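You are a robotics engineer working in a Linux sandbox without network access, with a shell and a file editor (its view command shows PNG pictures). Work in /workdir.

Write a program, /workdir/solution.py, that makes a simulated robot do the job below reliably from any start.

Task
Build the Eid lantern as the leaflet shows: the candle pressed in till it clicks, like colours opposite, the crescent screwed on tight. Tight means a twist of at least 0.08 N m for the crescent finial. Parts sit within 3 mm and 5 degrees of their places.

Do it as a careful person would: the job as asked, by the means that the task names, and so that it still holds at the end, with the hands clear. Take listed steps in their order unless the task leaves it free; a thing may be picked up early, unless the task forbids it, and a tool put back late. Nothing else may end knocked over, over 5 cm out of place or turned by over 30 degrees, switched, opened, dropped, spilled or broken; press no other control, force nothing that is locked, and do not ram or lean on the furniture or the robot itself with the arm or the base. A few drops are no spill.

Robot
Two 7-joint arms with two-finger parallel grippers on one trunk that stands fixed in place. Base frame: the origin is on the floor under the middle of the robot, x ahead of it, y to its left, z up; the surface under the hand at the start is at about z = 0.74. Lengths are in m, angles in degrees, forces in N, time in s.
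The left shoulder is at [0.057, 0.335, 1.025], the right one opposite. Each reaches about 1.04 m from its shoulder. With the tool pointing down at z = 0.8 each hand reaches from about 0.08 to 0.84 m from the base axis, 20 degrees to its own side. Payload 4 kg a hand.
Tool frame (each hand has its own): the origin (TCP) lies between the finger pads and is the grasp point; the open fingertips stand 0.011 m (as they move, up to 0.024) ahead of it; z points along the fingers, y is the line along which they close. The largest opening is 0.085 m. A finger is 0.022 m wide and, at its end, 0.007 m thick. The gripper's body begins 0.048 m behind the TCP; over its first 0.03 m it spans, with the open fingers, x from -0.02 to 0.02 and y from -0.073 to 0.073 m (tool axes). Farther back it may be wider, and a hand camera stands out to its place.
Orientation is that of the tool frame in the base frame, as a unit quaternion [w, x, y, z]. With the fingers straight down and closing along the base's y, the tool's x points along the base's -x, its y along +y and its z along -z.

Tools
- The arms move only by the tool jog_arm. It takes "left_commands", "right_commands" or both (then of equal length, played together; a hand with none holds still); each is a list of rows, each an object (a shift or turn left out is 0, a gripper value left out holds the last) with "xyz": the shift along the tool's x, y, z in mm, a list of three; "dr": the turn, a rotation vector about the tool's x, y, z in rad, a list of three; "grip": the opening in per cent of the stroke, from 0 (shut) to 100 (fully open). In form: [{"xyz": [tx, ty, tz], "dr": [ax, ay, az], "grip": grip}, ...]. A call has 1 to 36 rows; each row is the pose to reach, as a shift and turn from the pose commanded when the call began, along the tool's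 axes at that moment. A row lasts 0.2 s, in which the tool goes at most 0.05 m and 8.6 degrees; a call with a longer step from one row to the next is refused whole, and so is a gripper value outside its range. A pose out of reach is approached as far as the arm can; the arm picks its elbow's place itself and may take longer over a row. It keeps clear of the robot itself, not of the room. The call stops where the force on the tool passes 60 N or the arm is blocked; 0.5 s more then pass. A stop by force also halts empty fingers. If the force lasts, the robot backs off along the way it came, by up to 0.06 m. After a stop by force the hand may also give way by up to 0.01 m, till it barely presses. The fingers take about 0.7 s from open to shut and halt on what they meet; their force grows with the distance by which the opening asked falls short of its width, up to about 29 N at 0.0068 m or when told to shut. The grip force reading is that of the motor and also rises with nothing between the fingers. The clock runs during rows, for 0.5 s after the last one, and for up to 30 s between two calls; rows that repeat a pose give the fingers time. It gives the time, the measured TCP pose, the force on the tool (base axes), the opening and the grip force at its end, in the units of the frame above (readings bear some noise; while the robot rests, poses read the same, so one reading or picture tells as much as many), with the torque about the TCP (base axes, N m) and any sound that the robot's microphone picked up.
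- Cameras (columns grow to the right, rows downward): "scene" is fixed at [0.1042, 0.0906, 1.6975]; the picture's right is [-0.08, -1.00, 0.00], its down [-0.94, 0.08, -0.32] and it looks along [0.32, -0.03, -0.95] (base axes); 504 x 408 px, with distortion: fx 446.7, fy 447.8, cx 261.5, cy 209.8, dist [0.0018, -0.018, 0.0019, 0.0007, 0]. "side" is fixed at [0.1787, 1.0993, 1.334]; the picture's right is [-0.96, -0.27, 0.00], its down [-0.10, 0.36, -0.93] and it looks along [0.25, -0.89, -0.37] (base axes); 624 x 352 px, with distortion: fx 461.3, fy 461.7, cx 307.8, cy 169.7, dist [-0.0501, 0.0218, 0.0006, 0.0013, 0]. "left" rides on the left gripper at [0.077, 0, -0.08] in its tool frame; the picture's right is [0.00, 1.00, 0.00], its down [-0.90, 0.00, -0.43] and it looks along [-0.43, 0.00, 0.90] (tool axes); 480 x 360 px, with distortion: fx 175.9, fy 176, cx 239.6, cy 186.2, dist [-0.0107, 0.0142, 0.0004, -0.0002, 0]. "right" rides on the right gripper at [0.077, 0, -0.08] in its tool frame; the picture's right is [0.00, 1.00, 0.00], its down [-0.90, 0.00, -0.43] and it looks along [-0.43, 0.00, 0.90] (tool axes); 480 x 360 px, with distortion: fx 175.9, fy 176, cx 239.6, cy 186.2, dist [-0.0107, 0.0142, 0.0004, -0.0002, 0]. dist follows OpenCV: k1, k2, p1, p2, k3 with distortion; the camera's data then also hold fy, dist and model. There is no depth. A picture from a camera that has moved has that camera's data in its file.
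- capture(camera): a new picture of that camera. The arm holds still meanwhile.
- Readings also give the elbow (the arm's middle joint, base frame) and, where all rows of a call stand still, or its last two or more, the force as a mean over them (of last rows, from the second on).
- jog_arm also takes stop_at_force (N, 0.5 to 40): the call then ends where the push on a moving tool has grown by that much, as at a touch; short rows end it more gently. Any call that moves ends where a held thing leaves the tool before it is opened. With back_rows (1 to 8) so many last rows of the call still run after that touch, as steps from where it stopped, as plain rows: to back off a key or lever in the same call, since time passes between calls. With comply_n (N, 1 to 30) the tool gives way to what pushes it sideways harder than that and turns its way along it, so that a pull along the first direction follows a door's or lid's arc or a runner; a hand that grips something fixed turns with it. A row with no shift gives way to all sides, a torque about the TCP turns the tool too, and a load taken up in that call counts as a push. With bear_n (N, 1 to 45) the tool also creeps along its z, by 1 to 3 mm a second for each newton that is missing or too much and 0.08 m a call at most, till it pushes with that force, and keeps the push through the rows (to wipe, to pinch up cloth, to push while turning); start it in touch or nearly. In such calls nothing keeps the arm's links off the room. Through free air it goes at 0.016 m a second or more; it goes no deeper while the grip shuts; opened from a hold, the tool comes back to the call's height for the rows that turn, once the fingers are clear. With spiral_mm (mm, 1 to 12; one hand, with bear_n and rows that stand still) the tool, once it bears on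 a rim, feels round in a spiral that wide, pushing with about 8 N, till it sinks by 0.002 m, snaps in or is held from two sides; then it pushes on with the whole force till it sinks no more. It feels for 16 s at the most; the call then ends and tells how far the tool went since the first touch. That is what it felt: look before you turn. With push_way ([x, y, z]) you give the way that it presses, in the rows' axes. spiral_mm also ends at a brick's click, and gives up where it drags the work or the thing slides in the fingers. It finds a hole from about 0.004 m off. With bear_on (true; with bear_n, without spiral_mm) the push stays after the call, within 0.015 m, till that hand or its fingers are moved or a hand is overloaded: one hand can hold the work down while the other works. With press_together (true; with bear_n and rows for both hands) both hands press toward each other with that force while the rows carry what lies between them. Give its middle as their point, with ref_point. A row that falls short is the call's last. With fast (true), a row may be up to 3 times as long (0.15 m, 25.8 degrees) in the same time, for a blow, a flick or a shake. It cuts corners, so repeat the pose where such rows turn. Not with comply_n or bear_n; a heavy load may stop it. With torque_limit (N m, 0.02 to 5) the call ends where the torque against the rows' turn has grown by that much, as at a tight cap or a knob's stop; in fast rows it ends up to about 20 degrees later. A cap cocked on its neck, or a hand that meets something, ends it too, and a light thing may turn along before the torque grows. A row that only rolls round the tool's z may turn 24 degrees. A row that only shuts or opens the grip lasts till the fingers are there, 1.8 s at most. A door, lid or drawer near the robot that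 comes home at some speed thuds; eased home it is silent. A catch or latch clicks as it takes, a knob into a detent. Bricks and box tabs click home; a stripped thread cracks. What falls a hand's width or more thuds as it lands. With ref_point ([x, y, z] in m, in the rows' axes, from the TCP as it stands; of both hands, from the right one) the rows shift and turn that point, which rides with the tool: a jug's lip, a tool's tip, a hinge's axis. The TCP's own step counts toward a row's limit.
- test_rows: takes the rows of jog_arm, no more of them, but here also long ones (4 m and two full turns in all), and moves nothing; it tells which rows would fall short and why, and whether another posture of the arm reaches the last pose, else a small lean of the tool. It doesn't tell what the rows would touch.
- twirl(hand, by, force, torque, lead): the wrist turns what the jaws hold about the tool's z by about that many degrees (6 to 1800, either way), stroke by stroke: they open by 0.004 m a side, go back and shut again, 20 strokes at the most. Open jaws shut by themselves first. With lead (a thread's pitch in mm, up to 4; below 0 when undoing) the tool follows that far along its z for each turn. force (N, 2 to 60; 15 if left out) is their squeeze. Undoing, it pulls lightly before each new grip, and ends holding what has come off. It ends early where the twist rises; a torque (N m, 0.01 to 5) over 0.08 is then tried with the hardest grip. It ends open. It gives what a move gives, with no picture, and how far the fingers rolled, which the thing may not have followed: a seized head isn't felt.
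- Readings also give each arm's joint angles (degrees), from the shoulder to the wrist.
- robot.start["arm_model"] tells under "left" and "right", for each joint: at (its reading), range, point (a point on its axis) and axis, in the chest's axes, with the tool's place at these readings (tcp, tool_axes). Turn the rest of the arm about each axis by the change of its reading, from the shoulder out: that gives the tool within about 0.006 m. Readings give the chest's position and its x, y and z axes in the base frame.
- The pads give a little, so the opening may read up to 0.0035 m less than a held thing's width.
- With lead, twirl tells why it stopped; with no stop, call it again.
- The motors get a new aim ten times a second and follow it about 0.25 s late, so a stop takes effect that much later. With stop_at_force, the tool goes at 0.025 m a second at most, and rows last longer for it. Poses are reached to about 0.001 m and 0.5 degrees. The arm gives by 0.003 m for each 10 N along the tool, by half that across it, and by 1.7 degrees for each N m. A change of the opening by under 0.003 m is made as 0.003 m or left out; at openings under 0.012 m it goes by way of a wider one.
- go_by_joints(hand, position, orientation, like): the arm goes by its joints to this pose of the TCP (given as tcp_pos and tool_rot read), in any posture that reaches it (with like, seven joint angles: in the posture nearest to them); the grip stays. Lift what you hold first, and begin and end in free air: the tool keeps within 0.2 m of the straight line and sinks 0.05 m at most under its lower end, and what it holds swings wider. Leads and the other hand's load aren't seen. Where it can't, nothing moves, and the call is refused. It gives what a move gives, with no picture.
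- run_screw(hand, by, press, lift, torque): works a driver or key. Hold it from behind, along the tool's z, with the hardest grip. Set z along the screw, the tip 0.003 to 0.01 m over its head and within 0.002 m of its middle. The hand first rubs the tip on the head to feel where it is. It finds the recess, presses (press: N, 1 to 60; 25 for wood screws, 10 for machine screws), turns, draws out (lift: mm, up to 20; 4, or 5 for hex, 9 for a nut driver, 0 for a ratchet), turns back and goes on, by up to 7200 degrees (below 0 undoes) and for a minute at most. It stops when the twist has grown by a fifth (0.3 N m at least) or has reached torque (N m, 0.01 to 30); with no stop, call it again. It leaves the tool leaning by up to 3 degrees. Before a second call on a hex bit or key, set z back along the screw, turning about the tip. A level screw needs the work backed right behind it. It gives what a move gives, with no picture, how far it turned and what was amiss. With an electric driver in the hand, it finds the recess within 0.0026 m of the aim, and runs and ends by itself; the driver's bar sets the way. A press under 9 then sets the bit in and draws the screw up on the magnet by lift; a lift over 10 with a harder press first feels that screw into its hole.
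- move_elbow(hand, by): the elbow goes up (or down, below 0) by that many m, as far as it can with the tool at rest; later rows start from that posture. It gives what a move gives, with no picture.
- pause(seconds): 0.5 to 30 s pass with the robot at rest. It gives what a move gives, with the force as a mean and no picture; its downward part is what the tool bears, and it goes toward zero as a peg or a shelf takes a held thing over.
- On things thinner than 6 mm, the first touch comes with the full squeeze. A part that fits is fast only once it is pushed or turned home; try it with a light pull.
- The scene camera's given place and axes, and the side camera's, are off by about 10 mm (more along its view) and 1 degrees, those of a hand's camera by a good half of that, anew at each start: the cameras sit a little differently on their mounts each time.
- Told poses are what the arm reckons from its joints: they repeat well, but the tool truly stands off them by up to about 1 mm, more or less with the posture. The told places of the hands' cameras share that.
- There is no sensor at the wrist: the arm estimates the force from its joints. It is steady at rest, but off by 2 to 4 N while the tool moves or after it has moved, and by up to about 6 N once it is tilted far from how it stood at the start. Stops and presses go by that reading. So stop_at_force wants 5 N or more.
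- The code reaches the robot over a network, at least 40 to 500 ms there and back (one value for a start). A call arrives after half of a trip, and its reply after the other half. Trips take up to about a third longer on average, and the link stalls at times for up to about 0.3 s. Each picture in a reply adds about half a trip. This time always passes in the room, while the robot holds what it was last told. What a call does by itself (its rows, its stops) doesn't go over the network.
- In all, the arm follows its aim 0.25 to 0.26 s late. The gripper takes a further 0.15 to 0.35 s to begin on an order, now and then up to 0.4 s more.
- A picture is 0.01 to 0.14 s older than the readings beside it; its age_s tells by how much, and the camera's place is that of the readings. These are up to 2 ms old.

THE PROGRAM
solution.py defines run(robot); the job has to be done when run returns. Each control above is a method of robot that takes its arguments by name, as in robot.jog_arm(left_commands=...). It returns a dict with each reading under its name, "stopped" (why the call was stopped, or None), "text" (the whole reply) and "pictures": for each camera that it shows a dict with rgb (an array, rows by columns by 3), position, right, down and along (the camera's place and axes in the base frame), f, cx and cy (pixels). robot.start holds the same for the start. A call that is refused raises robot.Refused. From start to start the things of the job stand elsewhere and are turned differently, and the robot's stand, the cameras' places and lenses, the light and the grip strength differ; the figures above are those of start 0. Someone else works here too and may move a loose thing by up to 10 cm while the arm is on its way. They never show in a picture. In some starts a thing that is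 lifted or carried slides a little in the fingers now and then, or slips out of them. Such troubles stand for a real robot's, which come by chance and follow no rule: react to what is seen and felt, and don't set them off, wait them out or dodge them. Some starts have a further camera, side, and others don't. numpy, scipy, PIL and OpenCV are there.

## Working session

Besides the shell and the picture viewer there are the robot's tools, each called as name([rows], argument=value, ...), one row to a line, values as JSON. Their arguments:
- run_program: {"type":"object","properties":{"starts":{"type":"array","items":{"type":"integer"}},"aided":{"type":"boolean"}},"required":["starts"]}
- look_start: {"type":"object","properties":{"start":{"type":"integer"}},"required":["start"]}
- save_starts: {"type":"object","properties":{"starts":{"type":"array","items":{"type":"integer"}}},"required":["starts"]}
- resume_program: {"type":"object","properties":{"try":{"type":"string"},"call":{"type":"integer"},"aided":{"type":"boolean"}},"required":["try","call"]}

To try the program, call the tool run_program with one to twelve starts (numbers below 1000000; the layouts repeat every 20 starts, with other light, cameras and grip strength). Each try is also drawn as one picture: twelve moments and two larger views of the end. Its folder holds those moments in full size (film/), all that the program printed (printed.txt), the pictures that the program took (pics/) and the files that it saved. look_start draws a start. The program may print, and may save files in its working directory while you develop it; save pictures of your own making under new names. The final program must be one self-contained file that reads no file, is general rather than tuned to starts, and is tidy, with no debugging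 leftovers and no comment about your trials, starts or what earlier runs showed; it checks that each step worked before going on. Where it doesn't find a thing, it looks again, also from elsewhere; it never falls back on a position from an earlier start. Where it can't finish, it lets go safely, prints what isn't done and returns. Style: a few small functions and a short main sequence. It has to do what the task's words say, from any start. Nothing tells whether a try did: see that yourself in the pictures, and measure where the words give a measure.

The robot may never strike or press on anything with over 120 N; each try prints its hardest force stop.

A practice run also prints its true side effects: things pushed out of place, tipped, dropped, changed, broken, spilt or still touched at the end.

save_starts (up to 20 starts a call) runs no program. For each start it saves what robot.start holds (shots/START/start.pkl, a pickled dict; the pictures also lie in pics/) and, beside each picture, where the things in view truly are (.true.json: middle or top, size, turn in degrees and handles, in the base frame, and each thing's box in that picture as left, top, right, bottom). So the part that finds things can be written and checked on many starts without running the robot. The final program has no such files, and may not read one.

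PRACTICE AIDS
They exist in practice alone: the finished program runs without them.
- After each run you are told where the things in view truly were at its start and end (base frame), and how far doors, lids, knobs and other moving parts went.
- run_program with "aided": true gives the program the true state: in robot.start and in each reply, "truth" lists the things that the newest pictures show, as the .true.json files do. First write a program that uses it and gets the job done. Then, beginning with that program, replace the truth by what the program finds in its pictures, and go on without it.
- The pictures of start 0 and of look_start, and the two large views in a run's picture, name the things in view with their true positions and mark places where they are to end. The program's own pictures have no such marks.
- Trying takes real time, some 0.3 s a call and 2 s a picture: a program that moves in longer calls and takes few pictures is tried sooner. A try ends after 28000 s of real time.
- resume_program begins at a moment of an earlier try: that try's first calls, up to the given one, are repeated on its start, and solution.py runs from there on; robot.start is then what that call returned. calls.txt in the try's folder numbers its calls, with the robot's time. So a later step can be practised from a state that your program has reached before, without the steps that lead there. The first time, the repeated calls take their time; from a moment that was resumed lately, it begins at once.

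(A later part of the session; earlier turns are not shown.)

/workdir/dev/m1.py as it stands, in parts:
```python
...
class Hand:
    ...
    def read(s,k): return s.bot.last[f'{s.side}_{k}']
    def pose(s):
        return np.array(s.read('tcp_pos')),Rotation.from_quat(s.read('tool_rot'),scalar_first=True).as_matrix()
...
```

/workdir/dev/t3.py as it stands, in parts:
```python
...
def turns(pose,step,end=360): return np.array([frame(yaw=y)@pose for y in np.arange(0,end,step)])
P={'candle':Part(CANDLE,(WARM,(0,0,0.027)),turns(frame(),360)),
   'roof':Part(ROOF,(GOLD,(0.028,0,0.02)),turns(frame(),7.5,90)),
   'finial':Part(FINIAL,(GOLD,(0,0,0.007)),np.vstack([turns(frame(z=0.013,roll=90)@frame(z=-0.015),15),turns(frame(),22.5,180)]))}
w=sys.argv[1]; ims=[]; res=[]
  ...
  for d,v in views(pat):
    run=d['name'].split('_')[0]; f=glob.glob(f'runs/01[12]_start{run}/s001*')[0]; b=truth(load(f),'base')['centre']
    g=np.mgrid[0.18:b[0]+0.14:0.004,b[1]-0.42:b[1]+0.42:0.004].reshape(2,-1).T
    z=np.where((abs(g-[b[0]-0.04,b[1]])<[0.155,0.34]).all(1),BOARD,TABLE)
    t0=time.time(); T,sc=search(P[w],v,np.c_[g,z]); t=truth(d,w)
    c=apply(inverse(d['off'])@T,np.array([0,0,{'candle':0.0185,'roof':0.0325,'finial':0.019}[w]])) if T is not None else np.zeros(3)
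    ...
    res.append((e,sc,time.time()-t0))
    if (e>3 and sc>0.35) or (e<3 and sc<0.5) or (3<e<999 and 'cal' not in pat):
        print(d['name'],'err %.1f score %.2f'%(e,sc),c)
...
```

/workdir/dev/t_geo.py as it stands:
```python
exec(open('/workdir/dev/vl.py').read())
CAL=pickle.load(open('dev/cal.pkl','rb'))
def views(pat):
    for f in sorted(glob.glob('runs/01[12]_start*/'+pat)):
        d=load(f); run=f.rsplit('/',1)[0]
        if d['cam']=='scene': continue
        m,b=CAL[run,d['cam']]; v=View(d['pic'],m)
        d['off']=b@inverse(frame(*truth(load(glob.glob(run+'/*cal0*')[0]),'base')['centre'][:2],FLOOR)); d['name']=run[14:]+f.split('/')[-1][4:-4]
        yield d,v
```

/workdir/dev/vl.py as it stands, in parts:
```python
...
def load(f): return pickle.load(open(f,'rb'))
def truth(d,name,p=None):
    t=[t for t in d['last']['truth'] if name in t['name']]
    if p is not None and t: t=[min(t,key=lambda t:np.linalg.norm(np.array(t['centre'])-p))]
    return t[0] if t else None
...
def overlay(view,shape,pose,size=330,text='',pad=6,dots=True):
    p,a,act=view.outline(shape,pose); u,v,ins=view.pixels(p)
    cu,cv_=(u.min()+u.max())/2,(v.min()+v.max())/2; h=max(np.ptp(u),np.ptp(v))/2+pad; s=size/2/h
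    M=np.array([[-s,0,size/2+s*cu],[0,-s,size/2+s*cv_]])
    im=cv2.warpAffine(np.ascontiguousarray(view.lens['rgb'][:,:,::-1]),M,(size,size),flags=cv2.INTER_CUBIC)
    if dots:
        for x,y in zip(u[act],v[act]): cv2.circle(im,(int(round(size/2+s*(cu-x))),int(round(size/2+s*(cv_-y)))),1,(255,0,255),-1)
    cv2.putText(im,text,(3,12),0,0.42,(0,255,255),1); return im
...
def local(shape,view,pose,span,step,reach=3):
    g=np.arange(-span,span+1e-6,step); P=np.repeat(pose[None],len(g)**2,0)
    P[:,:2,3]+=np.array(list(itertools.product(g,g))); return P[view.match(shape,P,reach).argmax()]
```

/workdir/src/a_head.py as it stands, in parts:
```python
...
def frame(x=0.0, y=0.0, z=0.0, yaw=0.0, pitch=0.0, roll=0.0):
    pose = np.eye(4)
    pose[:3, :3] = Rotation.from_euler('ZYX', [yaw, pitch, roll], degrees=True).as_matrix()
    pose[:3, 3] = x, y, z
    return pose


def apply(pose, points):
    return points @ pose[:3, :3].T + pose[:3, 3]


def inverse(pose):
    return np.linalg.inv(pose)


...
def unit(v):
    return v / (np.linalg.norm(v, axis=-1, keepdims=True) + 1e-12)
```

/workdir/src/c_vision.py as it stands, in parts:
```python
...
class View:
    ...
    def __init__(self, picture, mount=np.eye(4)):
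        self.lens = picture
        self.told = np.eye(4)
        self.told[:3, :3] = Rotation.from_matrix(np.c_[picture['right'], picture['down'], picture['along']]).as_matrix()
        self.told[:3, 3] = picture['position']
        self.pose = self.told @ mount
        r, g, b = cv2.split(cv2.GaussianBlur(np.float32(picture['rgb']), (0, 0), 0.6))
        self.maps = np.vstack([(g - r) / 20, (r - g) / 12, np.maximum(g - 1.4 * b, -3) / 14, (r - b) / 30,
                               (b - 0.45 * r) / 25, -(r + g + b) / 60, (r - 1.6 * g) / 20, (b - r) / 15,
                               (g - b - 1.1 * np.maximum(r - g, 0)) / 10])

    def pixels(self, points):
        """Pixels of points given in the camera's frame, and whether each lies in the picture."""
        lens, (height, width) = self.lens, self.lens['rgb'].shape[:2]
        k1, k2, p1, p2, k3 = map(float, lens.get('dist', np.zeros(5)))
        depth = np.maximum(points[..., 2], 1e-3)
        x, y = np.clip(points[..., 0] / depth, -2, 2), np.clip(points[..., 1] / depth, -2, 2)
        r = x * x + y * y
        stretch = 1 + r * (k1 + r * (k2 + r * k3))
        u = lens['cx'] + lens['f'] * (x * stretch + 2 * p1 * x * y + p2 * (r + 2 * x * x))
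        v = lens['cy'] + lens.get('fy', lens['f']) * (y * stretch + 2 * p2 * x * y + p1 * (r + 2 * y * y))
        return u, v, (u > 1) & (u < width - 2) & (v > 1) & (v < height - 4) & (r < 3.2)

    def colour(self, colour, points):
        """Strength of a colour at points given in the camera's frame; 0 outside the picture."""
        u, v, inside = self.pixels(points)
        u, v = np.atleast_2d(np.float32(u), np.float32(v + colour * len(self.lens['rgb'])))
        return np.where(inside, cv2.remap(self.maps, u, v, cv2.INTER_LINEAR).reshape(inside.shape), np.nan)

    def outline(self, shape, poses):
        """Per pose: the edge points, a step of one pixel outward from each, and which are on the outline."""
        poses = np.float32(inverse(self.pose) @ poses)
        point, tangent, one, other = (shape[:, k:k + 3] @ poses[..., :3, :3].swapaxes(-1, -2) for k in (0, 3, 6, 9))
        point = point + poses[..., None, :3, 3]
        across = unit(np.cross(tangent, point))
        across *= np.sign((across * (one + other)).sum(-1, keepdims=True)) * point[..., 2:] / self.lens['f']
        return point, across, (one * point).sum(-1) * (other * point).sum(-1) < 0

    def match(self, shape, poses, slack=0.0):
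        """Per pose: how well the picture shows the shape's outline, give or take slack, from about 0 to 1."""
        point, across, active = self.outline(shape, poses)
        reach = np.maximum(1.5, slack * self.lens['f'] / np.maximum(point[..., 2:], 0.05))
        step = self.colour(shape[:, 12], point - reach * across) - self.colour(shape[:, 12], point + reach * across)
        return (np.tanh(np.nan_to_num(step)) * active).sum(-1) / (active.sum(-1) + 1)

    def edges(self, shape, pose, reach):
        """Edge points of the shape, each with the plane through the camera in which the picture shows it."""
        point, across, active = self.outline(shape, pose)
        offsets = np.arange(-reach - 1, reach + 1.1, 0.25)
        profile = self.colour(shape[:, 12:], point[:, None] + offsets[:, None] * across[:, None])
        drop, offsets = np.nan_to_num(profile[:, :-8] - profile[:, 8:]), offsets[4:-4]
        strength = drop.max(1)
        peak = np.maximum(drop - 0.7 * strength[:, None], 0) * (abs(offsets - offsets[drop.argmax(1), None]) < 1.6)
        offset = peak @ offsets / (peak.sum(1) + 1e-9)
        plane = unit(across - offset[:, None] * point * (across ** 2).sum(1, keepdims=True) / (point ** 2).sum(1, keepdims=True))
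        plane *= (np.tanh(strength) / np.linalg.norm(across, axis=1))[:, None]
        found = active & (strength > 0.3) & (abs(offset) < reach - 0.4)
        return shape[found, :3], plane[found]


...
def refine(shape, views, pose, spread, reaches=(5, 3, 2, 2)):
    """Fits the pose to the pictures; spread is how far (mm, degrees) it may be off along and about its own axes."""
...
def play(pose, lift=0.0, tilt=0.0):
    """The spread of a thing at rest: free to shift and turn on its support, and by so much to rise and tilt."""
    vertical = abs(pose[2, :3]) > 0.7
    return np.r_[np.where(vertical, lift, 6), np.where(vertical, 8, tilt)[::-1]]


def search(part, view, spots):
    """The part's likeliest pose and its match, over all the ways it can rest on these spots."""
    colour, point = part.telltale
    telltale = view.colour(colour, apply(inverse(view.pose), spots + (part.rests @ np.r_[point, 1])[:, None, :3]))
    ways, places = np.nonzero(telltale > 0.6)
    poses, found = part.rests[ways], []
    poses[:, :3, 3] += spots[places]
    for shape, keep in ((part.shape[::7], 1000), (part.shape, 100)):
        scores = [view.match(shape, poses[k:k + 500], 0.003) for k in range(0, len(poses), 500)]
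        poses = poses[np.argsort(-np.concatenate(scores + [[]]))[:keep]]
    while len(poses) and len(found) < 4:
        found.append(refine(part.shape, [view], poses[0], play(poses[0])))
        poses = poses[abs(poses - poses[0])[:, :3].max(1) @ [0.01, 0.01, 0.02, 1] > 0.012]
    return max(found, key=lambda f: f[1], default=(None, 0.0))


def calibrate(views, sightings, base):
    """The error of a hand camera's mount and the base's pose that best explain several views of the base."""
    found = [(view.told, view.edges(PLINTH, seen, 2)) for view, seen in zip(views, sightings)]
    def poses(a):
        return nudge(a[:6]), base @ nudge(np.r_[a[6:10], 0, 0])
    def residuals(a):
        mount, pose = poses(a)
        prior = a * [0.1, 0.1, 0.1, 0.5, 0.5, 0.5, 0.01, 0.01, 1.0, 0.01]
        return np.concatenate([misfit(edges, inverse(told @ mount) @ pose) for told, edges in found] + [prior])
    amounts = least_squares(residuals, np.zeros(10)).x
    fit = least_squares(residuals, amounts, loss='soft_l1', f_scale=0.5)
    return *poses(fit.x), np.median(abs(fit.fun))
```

```bash
cd /workdir; python - <<'E'
s=open('/workdir/src/c_vision.py').read()
a=s.index('        self.maps = '); b=s.index('    def pixels')
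s=s[:a]+'''        self.maps = np.vstack([
            (g - r) / 20,                                        # GREEN
            (r - g) / 12 + 1,                                    # NOT_GREEN
            np.maximum(g - 1.4 * b, -3) / 14,                    # GOLD
            (r - b) / 30,                                        # WARM
            (np.minimum(r, b) - 0.5 * np.maximum(r, g)) / 22 - 0.8,  # WHITE
            2.5 - (r + g + b) / 60,                              # DARK
            (r - 1.7 * g) / 15,                                  # RED
            (b - r) / 15,                                        # BLUE
            (g - b - 1.1 * np.maximum(r - g, 0)) / 10])          # STRAW

'''+s[b:]
s=s.replace('''        step = self.colour(shape[:, 12], point - reach * across) - self.colour(shape[:, 12], point + reach * across)
''','''        inner, outer = (self.colour(shape[:, 12], point + way * reach * across) for way in (-1, 1))
        step = np.minimum(inner - outer, np.maximum(2 * inner, 0))
''')
open('/workdir/src/c_vision.py','w').write(s)
s=open('dev/t3.py').read()
s=s.replace("run=d['name'].split('_')[0]; f=glob.glob(f'runs/01[12]_start{run}/s001*')[0]; b=truth(load(f),'base')['centre']","run=d['name'].split('_')[0]; f=glob.glob(f'runs/01[12]_start{run}/s002*')[0]; b=truth(load(f),'base')['centre']")
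s=s.replace("if (e>3 and sc>0.35) or (e<3 and sc<0.5) or (3<e<999 and 'cal' not in pat):","if (e>5 and sc>0.42) or (3<e<999 and 'cal' not in pat):")
open('dev/t3.py','w').write(s)
E
python dev/t3.py candle '*cal?.pkl' '*survey*' '*candlook*' '*candpre*'; python dev/t3.py roof '*cal[025].pkl' '*survey*' '*rooflook*' '*roofpre*';  python dev/t3.py finial '*survey*' '*finlook*' '*stud*'
```

```text
4_cal6 err 255.8 score 0.43 [ 0.6  -0.26  0.76]
6_cal6 err 294.9 score 0.44 [ 0.6  -0.31  0.76]
7_cal6 err 308.5 score 0.44 [ 0.69 -0.35  0.76]
1_survey err 342.7 score 0.26 [0.28 0.06 0.76]
2_survey err 545.8 score 0.30 [0.29 0.21 0.76]
3_survey err 523.3 score 0.27 [0.4  0.31 0.76]
4_survey err 544.8 score 0.29 [0.39 0.3  0.76]
5_survey err 368.6 score 0.29 [0.39 0.08 0.76]
6_survey err 457.7 score 0.35 [0.35 0.18 0.76]
7_survey err 335.1 score 0.26 [0.39 0.08 0.77]
8_survey err 210.4 score 0.27 [0.29 0.19 0.76]
9_survey err 392.6 score 0.25 [0.36 0.24 0.76]
162 ok 85 true scores [0.24 0.47 0.8 ] false [0.59 0.61 0.64 0.64 0.65] err [1.34 2.07] time 0.30256291377691574 0.44321298599243164
1_survey err 187.7 score 0.15 [ 0.41 -0.08  0.78]
2_survey err 304.8 score 0.17 [ 0.46 -0.05  0.78]
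3_survey err 275.9 score 0.16 [0.51 0.05 0.78]
4_survey err 234.1 score 0.16 [0.46 0.07 0.78]
5_survey err 220.6 score 0.16 [ 0.51 -0.1   0.78]
6_survey err 190.5 score 0.16 [0.46 0.02 0.78]
7_survey err 214.2 score 0.16 [ 0.56 -0.05  0.78]
9_survey err 449.7 score 0.16 [ 0.56 -0.17  0.78]
90 ok 70 true scores [0.25 0.41 0.68] false [0.16 0.16 0.17 0.44 0.47] err [1.17 1.73] time 0.37357510725657145 0.699784517288208
1_survey err 183.1 score 0.51 [0.3  0.03 0.76]
1_survey err 212.5 score 0.60 [ 0.47 -0.23  0.76]
3_survey err 352.3 score 0.57 [ 0.57 -0.15  0.77]
4_survey err 468.7 score 0.47 [0.37 0.31 0.76]
5_survey err 266.6 score 0.59 [ 0.57 -0.23  0.77]
7_survey err 349.0 score 0.50 [0.41 0.06 0.77]
7_survey err 8.2 score 0.75 [ 0.5  -0.28  0.76]
8_survey err 429.2 score 0.55 [0.26 0.19 0.76]
9_survey err 432.2 score 0.43 [0.39 0.24 0.76]
9_survey err 267.7 score 0.59 [ 0.57 -0.2   0.77]
5_finlook1 err 13.6 score 0.67 [ 0.36 -0.09  0.77]
5_finlook2 err 109.7 score 0.62 [0.37 0.03 0.77]
9_finlook0 err 9.2 score 0.65 [ 0.31 -0.18  0.76]
9_finlook1 err 9.5 score 0.71 [ 0.31 -0.18  0.76]
5_stud err 170.4 score 0.64 [ 0.48 -0.19  0.77]
6_stud err 38.2 score 0.53 [ 0.41 -0.05  0.77]
9_stud err 9.2 score 0.70 [ 0.31 -0.18  0.76]
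54 ok 37 true scores [0.64 0.68 0.75] false [0.65 0.67 0.7  0.71 0.75] err [1.   1.42] time 0.5403222198839541 0.9760117530822754
```

View /workdir/v/finial.png

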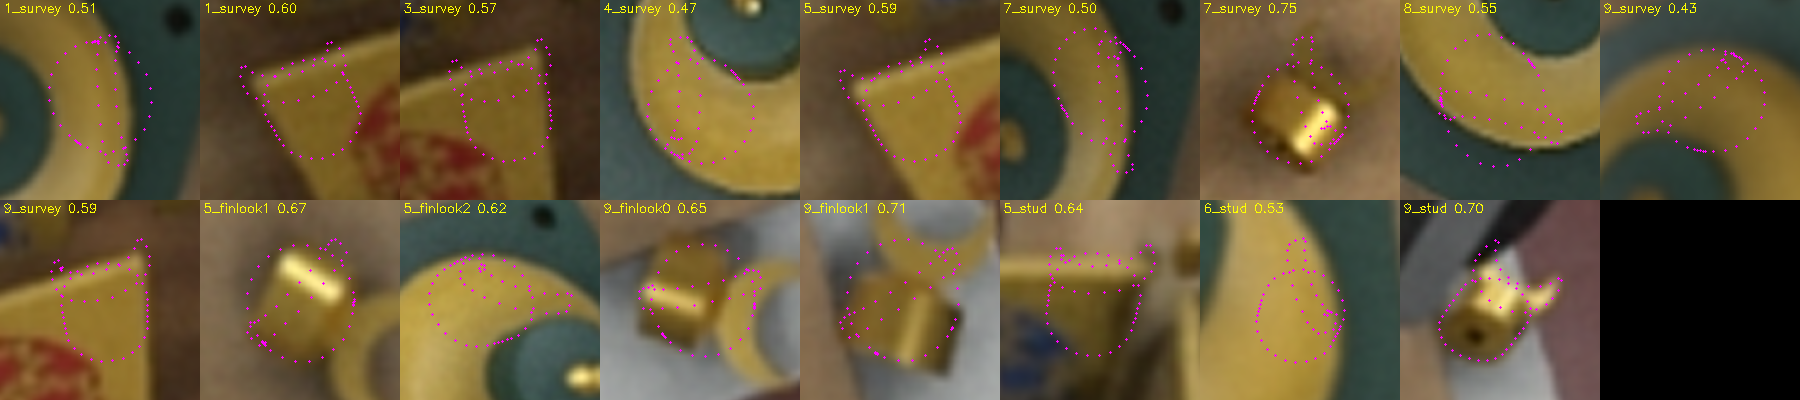

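```bash
cd /workdir; python - <<'E'
s=open('/workdir/src/c_vision.py').read()
s=s.replace('''        """Per pose: the edge points, a step of one pixel outward from each, and which are on the outline."""''','''        """Per pose: the edge points, a step of one pixel outward from each, and their shares of the outline."""''')
s=s.replace('''        across = unit(np.cross(tangent, point))
        across *= np.sign((across * (one + other)).sum(-1, keepdims=True)) * point[..., 2:] / self.lens['f']
        return point, across, (one * point).sum(-1) * (other * point).sum(-1) < 0
''','''        across = np.cross(tangent, unit(point))
        share = np.linalg.norm(across, axis=-1) * ((one * point).sum(-1) * (other * point).sum(-1) < 0)
        outward = np.sign((across * (one + other)).sum(-1, keepdims=True))
        return point, unit(across) * outward * point[..., 2:] / self.lens['f'], share
''')
s=s.replace("point, across, active = self.outline(shape, poses)","point, across, share = self.outline(shape, poses)")
s=s.replace("return (np.tanh(np.nan_to_num(step)) * active).sum(-1) / (active.sum(-1) + 1)","return (np.tanh(np.nan_to_num(step)) * share).sum(-1) / (share.sum(-1) + 0.03 * len(shape))")
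s=s.replace("point, across, active = self.outline(shape, pose)","point, across, share = self.outline(shape, pose)")
s=s.replace("plane *= (np.tanh(strength) / np.linalg.norm(across, axis=1))[:, None]","plane *= (np.tanh(strength) * np.sqrt(share) / (np.linalg.norm(across, axis=1) + 1e-9))[:, None]")
s=s.replace("found = active & (strength","found = (share > 0) & (strength")
a=s.index('def search('); b=s.index('def calibrate(')
s=s[:a]+'''def best(shape, view, poses, slack, count):
    scores = [view.match(shape, poses[k:k + 500], slack) for k in range(0, len(poses), 500)]
    return poses[np.argsort(-np.concatenate(scores + [[]]))[:count]]


def search(part, view, spots):
    """The part's likeliest pose and its match, over all the ways it can rest on these spots."""
    colour, point = part.telltale
    shakes = np.array([frame(x, y, 0, yaw) for x, y, yaw in itertools.product((-0.0014, 0, 0.0014), (-0.0014, 0, 0.0014), (-5, 0, 5))])
    found = [(None, 0.0)]
    for rests in part.rests:
        telltale = view.colour(colour, apply(inverse(view.pose), spots + (rests @ np.r_[point, 1])[:, None, :3]))
        ways, places = np.nonzero(telltale > 0.6)
        poses = rests[ways]
        poses[:, :3, 3] += spots[places]
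        poses = best(part.shape, view, best(part.shape[::5], view, poses, 0.0025, 1500), 0.0025, 40)
        poses = np.repeat(poses, len(shakes), 0)
        shake = np.tile(shakes, (len(poses) // len(shakes), 1, 1))
        poses[:, :3, :3] = shake[:, :3, :3] @ poses[:, :3, :3]
        poses[:, :3, 3] += shake[:, :3, 3]
        found += [refine(part.shape, [view], pose, play(pose), (3, 2, 2)) for pose in best(part.shape, view, poses, 0, 1)]
    return max(found, key=lambda f: f[1])


'''+s[b:]
open('/workdir/src/c_vision.py','w').write(s)
s=open('dev/t3.py').read()
s=s.replace("turns(frame(),360))","[turns(frame(),360)])").replace("turns(frame(),7.5,90))","[turns(frame(),7.5,90)])").replace("np.vstack([turns(frame(z=0.013,roll=90)@frame(z=-0.015),15),turns(frame(),22.5,180)])","[turns(frame(z=0.013,roll=90)@frame(z=-0.015),15),turns(frame(),15,180)]")
s=s.replace("    t0=time.time();","""    if w!='roof':
        keep=np.ones(len(g),bool)
        for t in d['last']['truth']:
            if any(k in t['name'] for k in ('pane','roof','post')):
                T=inverse(frame(*t['centre'],t['yaw'])); o=apply(T,v.pose[:3,3]); e=apply(T,np.c_[g,z+0.01])-o; h=np.array(t['size'])/2+0.004
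                a,b_=(-h-o)/e,(h-o)/e; lo,hi=np.minimum(a,b_).max(1),np.maximum(a,b_).min(1); keep&=~((lo<hi)&(hi>0)&(lo<1))
        g,z=g[keep],z[keep]
    t0=time.time();""")
open('dev/t3.py','w').write(s)
s=open('dev/vl.py').read()
s=s.replace("u[act],v[act]","u[act>0],v[act>0]").replace("view.match(shape,P,reach)","view.match(shape,P,0.002)")
open('dev/vl.py','w').write(s)
E
python dev/t3.py finial '*survey*' '*finlook*' '*stud*' '*cal[05].pkl'
```

```text
3_survey err 432.2 score 0.31 [ 0.52 -0.26  0.76]
4_survey err 565.5 score 0.22 [0.56 0.35 0.76]
5_survey err 10.5 score 0.51 [ 0.35 -0.08  0.77]
7_survey err 190.6 score 0.16 [ 0.67 -0.19  0.76]
7_survey err 8.2 score 0.64 [ 0.5  -0.28  0.76]
8_survey err 476.7 score 0.15 [0.51 0.21 0.76]
9_survey err 315.2 score 0.20 [ 0.61 -0.14  0.76]
9_finlook1 err 9.2 score 0.53 [ 0.31 -0.18  0.76]
6_stud err 211.8 score 0.09 [ 0.54 -0.25  0.77]
9_stud err 3.5 score 0.57 [ 0.3  -0.18  0.75]
3_cal5 err 5.9 score 0.66 [0.36 0.13 0.76]
5_cal5 err 8.1 score 0.68 [ 0.35 -0.08  0.76]
5_cal5 err 9.3 score 0.70 [ 0.35 -0.08  0.77]
9_cal5 err 7.3 score 0.63 [ 0.3  -0.18  0.76]
9_cal5 err 9.1 score 0.62 [ 0.31 -0.18  0.76]
90 ok 72 true scores [0.36 0.58 0.66] false [0.63 0.64 0.66 0.68 0.7 ] err [0.99 1.64] time 0.6452824460135566 1.4343557357788086
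```

```bash
cd /workdir && ls && ls src dev runs && cat src/a_head.py src/b_shapes.py src/c_vision.py
```

```text
dev
pics
runs
shots
solution.py
src
start0
v
dev:
cal.pkl
col.py
crop.py
e1.py
e2.py
e3.py
e4.py
e5.py
e6.py
e7.py
e8.py
e9.py
lib0.py
m1.py
meas.py
mont.py
t1.py
t2.py
t3.py
t_cal.py
t_geo.py
tab.py
tab2.py
vl.py

runs:
002_start0
003_start0
004_start0
005_start0
006_start0
007_start0
008_start0
009_start0
010_start0
011_start1
011_start2
011_start3
012_start4
012_start5
012_start6
012_start7
012_start8
012_start9
013_start2

src:
a_head.py
b_shapes.py
c_vision.py
"""Builds the Eid lantern: candle, four posts, red panes, blue panes, roof, crescent finial."""
import itertools
from collections import namedtuple

import cv2
import numpy as np
from scipy.optimize import least_squares
from scipy.spatial.transform import Rotation

TABLE, BOARD, RACK, FLOOR = 0.740, 0.746, 0.762, 0.766  # heights; FLOOR is the lantern base's top
UP = np.array([0.0, 0.0, 1.0])
CORNERS = [(1, -1), (-1, -1), (1, 1), (-1, 1)]
PITCH = 0.041  # from the lantern's middle to its posts and panes


# ---------------------------------------------------------------- poses (4 x 4, metres and degrees)

def frame(x=0.0, y=0.0, z=0.0, yaw=0.0, pitch=0.0, roll=0.0):
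    pose = np.eye(4)
    pose[:3, :3] = Rotation.from_euler('ZYX', [yaw, pitch, roll], degrees=True).as_matrix()
    pose[:3, 3] = x, y, z
    return pose


def apply(pose, points):
    return points @ pose[:3, :3].T + pose[:3, 3]


def inverse(pose):
    return np.linalg.inv(pose)


def heading(direction):
    return np.degrees(np.arctan2(direction[1], direction[0]))


def unit(v):
    return v / (np.linalg.norm(v, axis=-1, keepdims=True) + 1e-12)


# ---------------------------------------------------------------- what the parts look like
# A shape is a table of edge samples: point, tangent, the normals of the two faces that meet
# there, and the colour that is stronger inside the edge than outside (sizes below in mm).

GREEN, NOT_GREEN, GOLD, WARM, WHITE, DARK, RED, BLUE, STRAW = range(9)


def rectangle(w, h, x=0.0, y=0.0):
    return np.array([(-w, -h), (w, -h), (w, h), (-w, h)]) / 2 + (x, y)


def arc(r, x=0.0, y=0.0, start=0, end=345, count=24):
    a = np.radians(np.linspace(start, end, count))
    return np.c_[x + r * np.cos(a), y + r * np.sin(a)]


def prism(outline, z0, z1, colour, place=np.eye(4), gap=4.0):
    """Edges of an anticlockwise outline drawn out from z0 to z1; a flat mark if the two are equal."""
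    corners = np.c_[outline, np.zeros(len(outline))]
    sides = np.roll(corners, -1, 0) - corners
    normals = np.cross(unit(sides), UP)
    rows = []
    for k, (corner, side, normal) in enumerate(zip(corners, sides, normals)):
        count = max(1, round(np.linalg.norm(side) / gap))
        for p in corner + np.outer((np.arange(count) + 0.5) / count, side):
            rows.append([p + z1 * UP, unit(side), UP, normal if z1 > z0 else 0.02 * normal - UP])
            if z1 > z0:
                rows.append([p + z0 * UP, unit(side), -UP, normal])
        rows += [[corner + z * UP, UP, normals[k - 1], normal] for z in np.arange(z0 + gap / 2, z1 - 1, gap)]
    rows = np.array(rows) @ place[:3, :3].T
    rows[:, 0] = rows[:, 0] / 1000 + place[:3, 3]
    return np.c_[rows.reshape(-1, 12), np.full(len(rows), colour)].astype(np.float32)


UPRIGHT = frame(roll=90)
HOLES = np.vstack([prism(rectangle(10, 10, 41 * i, 41 * j), 0, 0, DARK, gap=2.5) for i, j in CORNERS])
PLINTH = np.vstack([HOLES, prism(rectangle(112, 112), -20, 0, GREEN, gap=7)])
BASE = np.vstack([PLINTH, prism(arc(21.5), 6, 6, WARM), prism(arc(19), 6, 6, GREEN)])
CANDLE = np.vstack([prism(arc(18.8), 0, 19.5, WHITE), prism(arc(18.8), 19.5, 19.5, WHITE),
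                    prism(arc(4, end=330, count=12), 22.6, 32.8, WARM, gap=2)])
ROOF = np.vstack([prism(rectangle(108, 108), 0, 4.5, GREEN, gap=6), prism(arc(38.4), 15, 15, WARM),
                  prism(arc(14.5), 34, 56, GREEN),
                  *[prism(arc(3.75, 41 * i, 41 * j, 0, 315, 8), 4.5, 4.5, NOT_GREEN) for i, j in CORNERS]])
CRESCENT = np.vstack([arc(13.8, 0, 30.8, 145, 395, 15), arc(11.3, 0, 37.7, 346, 194, 9)])
FINIAL = np.vstack([prism(arc(12.4), 0, 14.8, GOLD, gap=3), prism(CRESCENT, -1.6, 1.6, GOLD, UPRIGHT)])


# ---------------------------------------------------------------- finding shapes in pictures

class View:
    """A picture as maps of colour strength, with the camera's pose (corrected by its mount's error)."""

    def __init__(self, picture, mount=np.eye(4)):
        self.lens = picture
        self.told = np.eye(4)
        self.told[:3, :3] = Rotation.from_matrix(np.c_[picture['right'], picture['down'], picture['along']]).as_matrix()
        self.told[:3, 3] = picture['position']
        self.pose = self.told @ mount
        r, g, b = cv2.split(cv2.GaussianBlur(np.float32(picture['rgb']), (0, 0), 0.6))
        self.maps = np.vstack([
            (g - r) / 20,                                        # GREEN
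            (r - g) / 12 + 1,                                    # NOT_GREEN
            np.maximum(g - 1.4 * b, -3) / 14,                    # GOLD
            (r - b) / 30,                                        # WARM
            (np.minimum(r, b) - 0.5 * np.maximum(r, g)) / 22 - 0.8,  # WHITE
            2.5 - (r + g + b) / 60,                              # DARK
            (r - 1.7 * g) / 15,                                  # RED
            (b - r) / 15,                                        # BLUE
            (g - b - 1.1 * np.maximum(r - g, 0)) / 10])          # STRAW

    def pixels(self, points):
        """Pixels of points given in the camera's frame, and whether each lies in the picture."""
        lens, (height, width) = self.lens, self.lens['rgb'].shape[:2]
        k1, k2, p1, p2, k3 = map(float, lens.get('dist', np.zeros(5)))
        depth = np.maximum(points[..., 2], 1e-3)
        x, y = np.clip(points[..., 0] / depth, -2, 2), np.clip(points[..., 1] / depth, -2, 2)
        r = x * x + y * y
        stretch = 1 + r * (k1 + r * (k2 + r * k3))
        u = lens['cx'] + lens['f'] * (x * stretch + 2 * p1 * x * y + p2 * (r + 2 * x * x))
        v = lens['cy'] + lens.get('fy', lens['f']) * (y * stretch + 2 * p2 * x * y + p1 * (r + 2 * y * y))
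        return u, v, (u > 1) & (u < width - 2) & (v > 1) & (v < height - 4) & (r < 3.2)

    def colour(self, colour, points):
        """Strength of a colour at points given in the camera's frame; 0 outside the picture."""
        u, v, inside = self.pixels(points)
        u, v = np.atleast_2d(np.float32(u), np.float32(v + colour * len(self.lens['rgb'])))
        return np.where(inside, cv2.remap(self.maps, u, v, cv2.INTER_LINEAR).reshape(inside.shape), np.nan)

    def outline(self, shape, poses):
        """Per pose: the edge points, a step of one pixel outward from each, and their shares of the outline."""
        poses = np.float32(inverse(self.pose) @ poses)
        point, tangent, one, other = (shape[:, k:k + 3] @ poses[..., :3, :3].swapaxes(-1, -2) for k in (0, 3, 6, 9))
        point = point + poses[..., None, :3, 3]
        across = np.cross(tangent, unit(point))
        share = np.linalg.norm(across, axis=-1) * ((one * point).sum(-1) * (other * point).sum(-1) < 0)
        outward = np.sign((across * (one + other)).sum(-1, keepdims=True))
        return point, unit(across) * outward * point[..., 2:] / self.lens['f'], share

    def match(self, shape, poses, slack=0.0):
        """Per pose: how well the picture shows the shape's outline, give or take slack, from about 0 to 1."""
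        point, across, share = self.outline(shape, poses)
        reach = np.maximum(1.5, slack * self.lens['f'] / np.maximum(point[..., 2:], 0.05))
        inner, outer = (self.colour(shape[:, 12], point + way * reach * across) for way in (-1, 1))
        step = np.minimum(inner - outer, np.maximum(2 * inner, 0))
        return (np.tanh(np.nan_to_num(step)) * share).sum(-1) / (share.sum(-1) + 0.03 * len(shape))

    def edges(self, shape, pose, reach):
        """Edge points of the shape, each with the plane through the camera in which the picture shows it."""
        point, across, share = self.outline(shape, pose)
        offsets = np.arange(-reach - 1, reach + 1.1, 0.25)
        profile = self.colour(shape[:, 12:], point[:, None] + offsets[:, None] * across[:, None])
        drop, offsets = np.nan_to_num(profile[:, :-8] - profile[:, 8:]), offsets[4:-4]
        strength = drop.max(1)
        peak = np.maximum(drop - 0.7 * strength[:, None], 0) * (abs(offsets - offsets[drop.argmax(1), None]) < 1.6)
        offset = peak @ offsets / (peak.sum(1) + 1e-9)
        plane = unit(across - offset[:, None] * point * (across ** 2).sum(1, keepdims=True) / (point ** 2).sum(1, keepdims=True))
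        plane *= (np.tanh(strength) * np.sqrt(share) / (np.linalg.norm(across, axis=1) + 1e-9))[:, None]
        found = (share > 0) & (strength > 0.3) & (abs(offset) < reach - 0.4)
        return shape[found, :3], plane[found]


def misfit(edges, pose):
    """Distances in pixels between found edges and a shape at this pose in the camera's frame."""
    points, planes = edges
    return (apply(pose, points) * planes).sum(1)


def nudge(amounts):
    return frame(*amounts[:3] / 1000, *amounts[3:])


def refine(shape, views, pose, spread, reaches=(5, 3, 2, 2)):
    """Fits the pose to the pictures; spread is how far (mm, degrees) it may be off along and about its own axes."""
    spread, amounts = np.array(spread, float), np.zeros(6)
    for reach in reaches:
        found = [(inverse(view.pose), view.edges(shape, pose @ nudge(amounts * spread), reach)) for view in views]
        def residuals(a):
            moved = pose @ nudge(a * spread)
            return np.concatenate([misfit(edges, camera @ moved) for camera, edges in found] + [0.4 * a])
        amounts = least_squares(residuals, amounts, loss='cauchy', f_scale=0.2 * reach, max_nfev=25).x
    pose = pose @ nudge(amounts * spread)
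    return pose, np.mean([view.match(shape, pose) for view in views])


def play(pose, lift=0.0, tilt=0.0):
    """The spread of a thing at rest: free to shift and turn on its support, and by so much to rise and tilt."""
    vertical = abs(pose[2, :3]) > 0.7
    return np.r_[np.where(vertical, lift, 6), np.where(vertical, 8, tilt)[::-1]]


def best(shape, view, poses, slack, count):
    scores = [view.match(shape, poses[k:k + 500], slack) for k in range(0, len(poses), 500)]
    return poses[np.argsort(-np.concatenate(scores + [[]]))[:count]]


def search(part, view, spots):
    """The part's likeliest pose and its match, over all the ways it can rest on these spots."""
    colour, point = part.telltale
    shakes = np.array([frame(x, y, 0, yaw) for x, y, yaw in itertools.product((-0.0014, 0, 0.0014), (-0.0014, 0, 0.0014), (-5, 0, 5))])
    found = [(None, 0.0)]
    for rests in part.rests:
        telltale = view.colour(colour, apply(inverse(view.pose), spots + (rests @ np.r_[point, 1])[:, None, :3]))
        ways, places = np.nonzero(telltale > 0.6)
        poses = rests[ways]
        poses[:, :3, 3] += spots[places]
        poses = best(part.shape, view, best(part.shape[::5], view, poses, 0.0025, 1500), 0.0025, 40)
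        poses = np.repeat(poses, len(shakes), 0)
        shake = np.tile(shakes, (len(poses) // len(shakes), 1, 1))
        poses[:, :3, :3] = shake[:, :3, :3] @ poses[:, :3, :3]
        poses[:, :3, 3] += shake[:, :3, 3]
        found += [refine(part.shape, [view], pose, play(pose), (3, 2, 2)) for pose in best(part.shape, view, poses, 0, 1)]
    return max(found, key=lambda f: f[1])


def calibrate(views, sightings, base):
    """The error of a hand camera's mount and the base's pose that best explain several views of the base."""
    found = [(view.told, view.edges(PLINTH, seen, 2)) for view, seen in zip(views, sightings)]
    def poses(a):
        return nudge(a[:6]), base @ nudge(np.r_[a[6:10], 0, 0])
    def residuals(a):
        mount, pose = poses(a)
        prior = a * [0.1, 0.1, 0.1, 0.5, 0.5, 0.5, 0.01, 0.01, 1.0, 0.01]
        return np.concatenate([misfit(edges, inverse(told @ mount) @ pose) for told, edges in found] + [prior])
    amounts = least_squares(residuals, np.zeros(10)).x
    fit = least_squares(residuals, amounts, loss='soft_l1', f_scale=0.5)
    return *poses(fit.x), np.median(abs(fit.fun))
```

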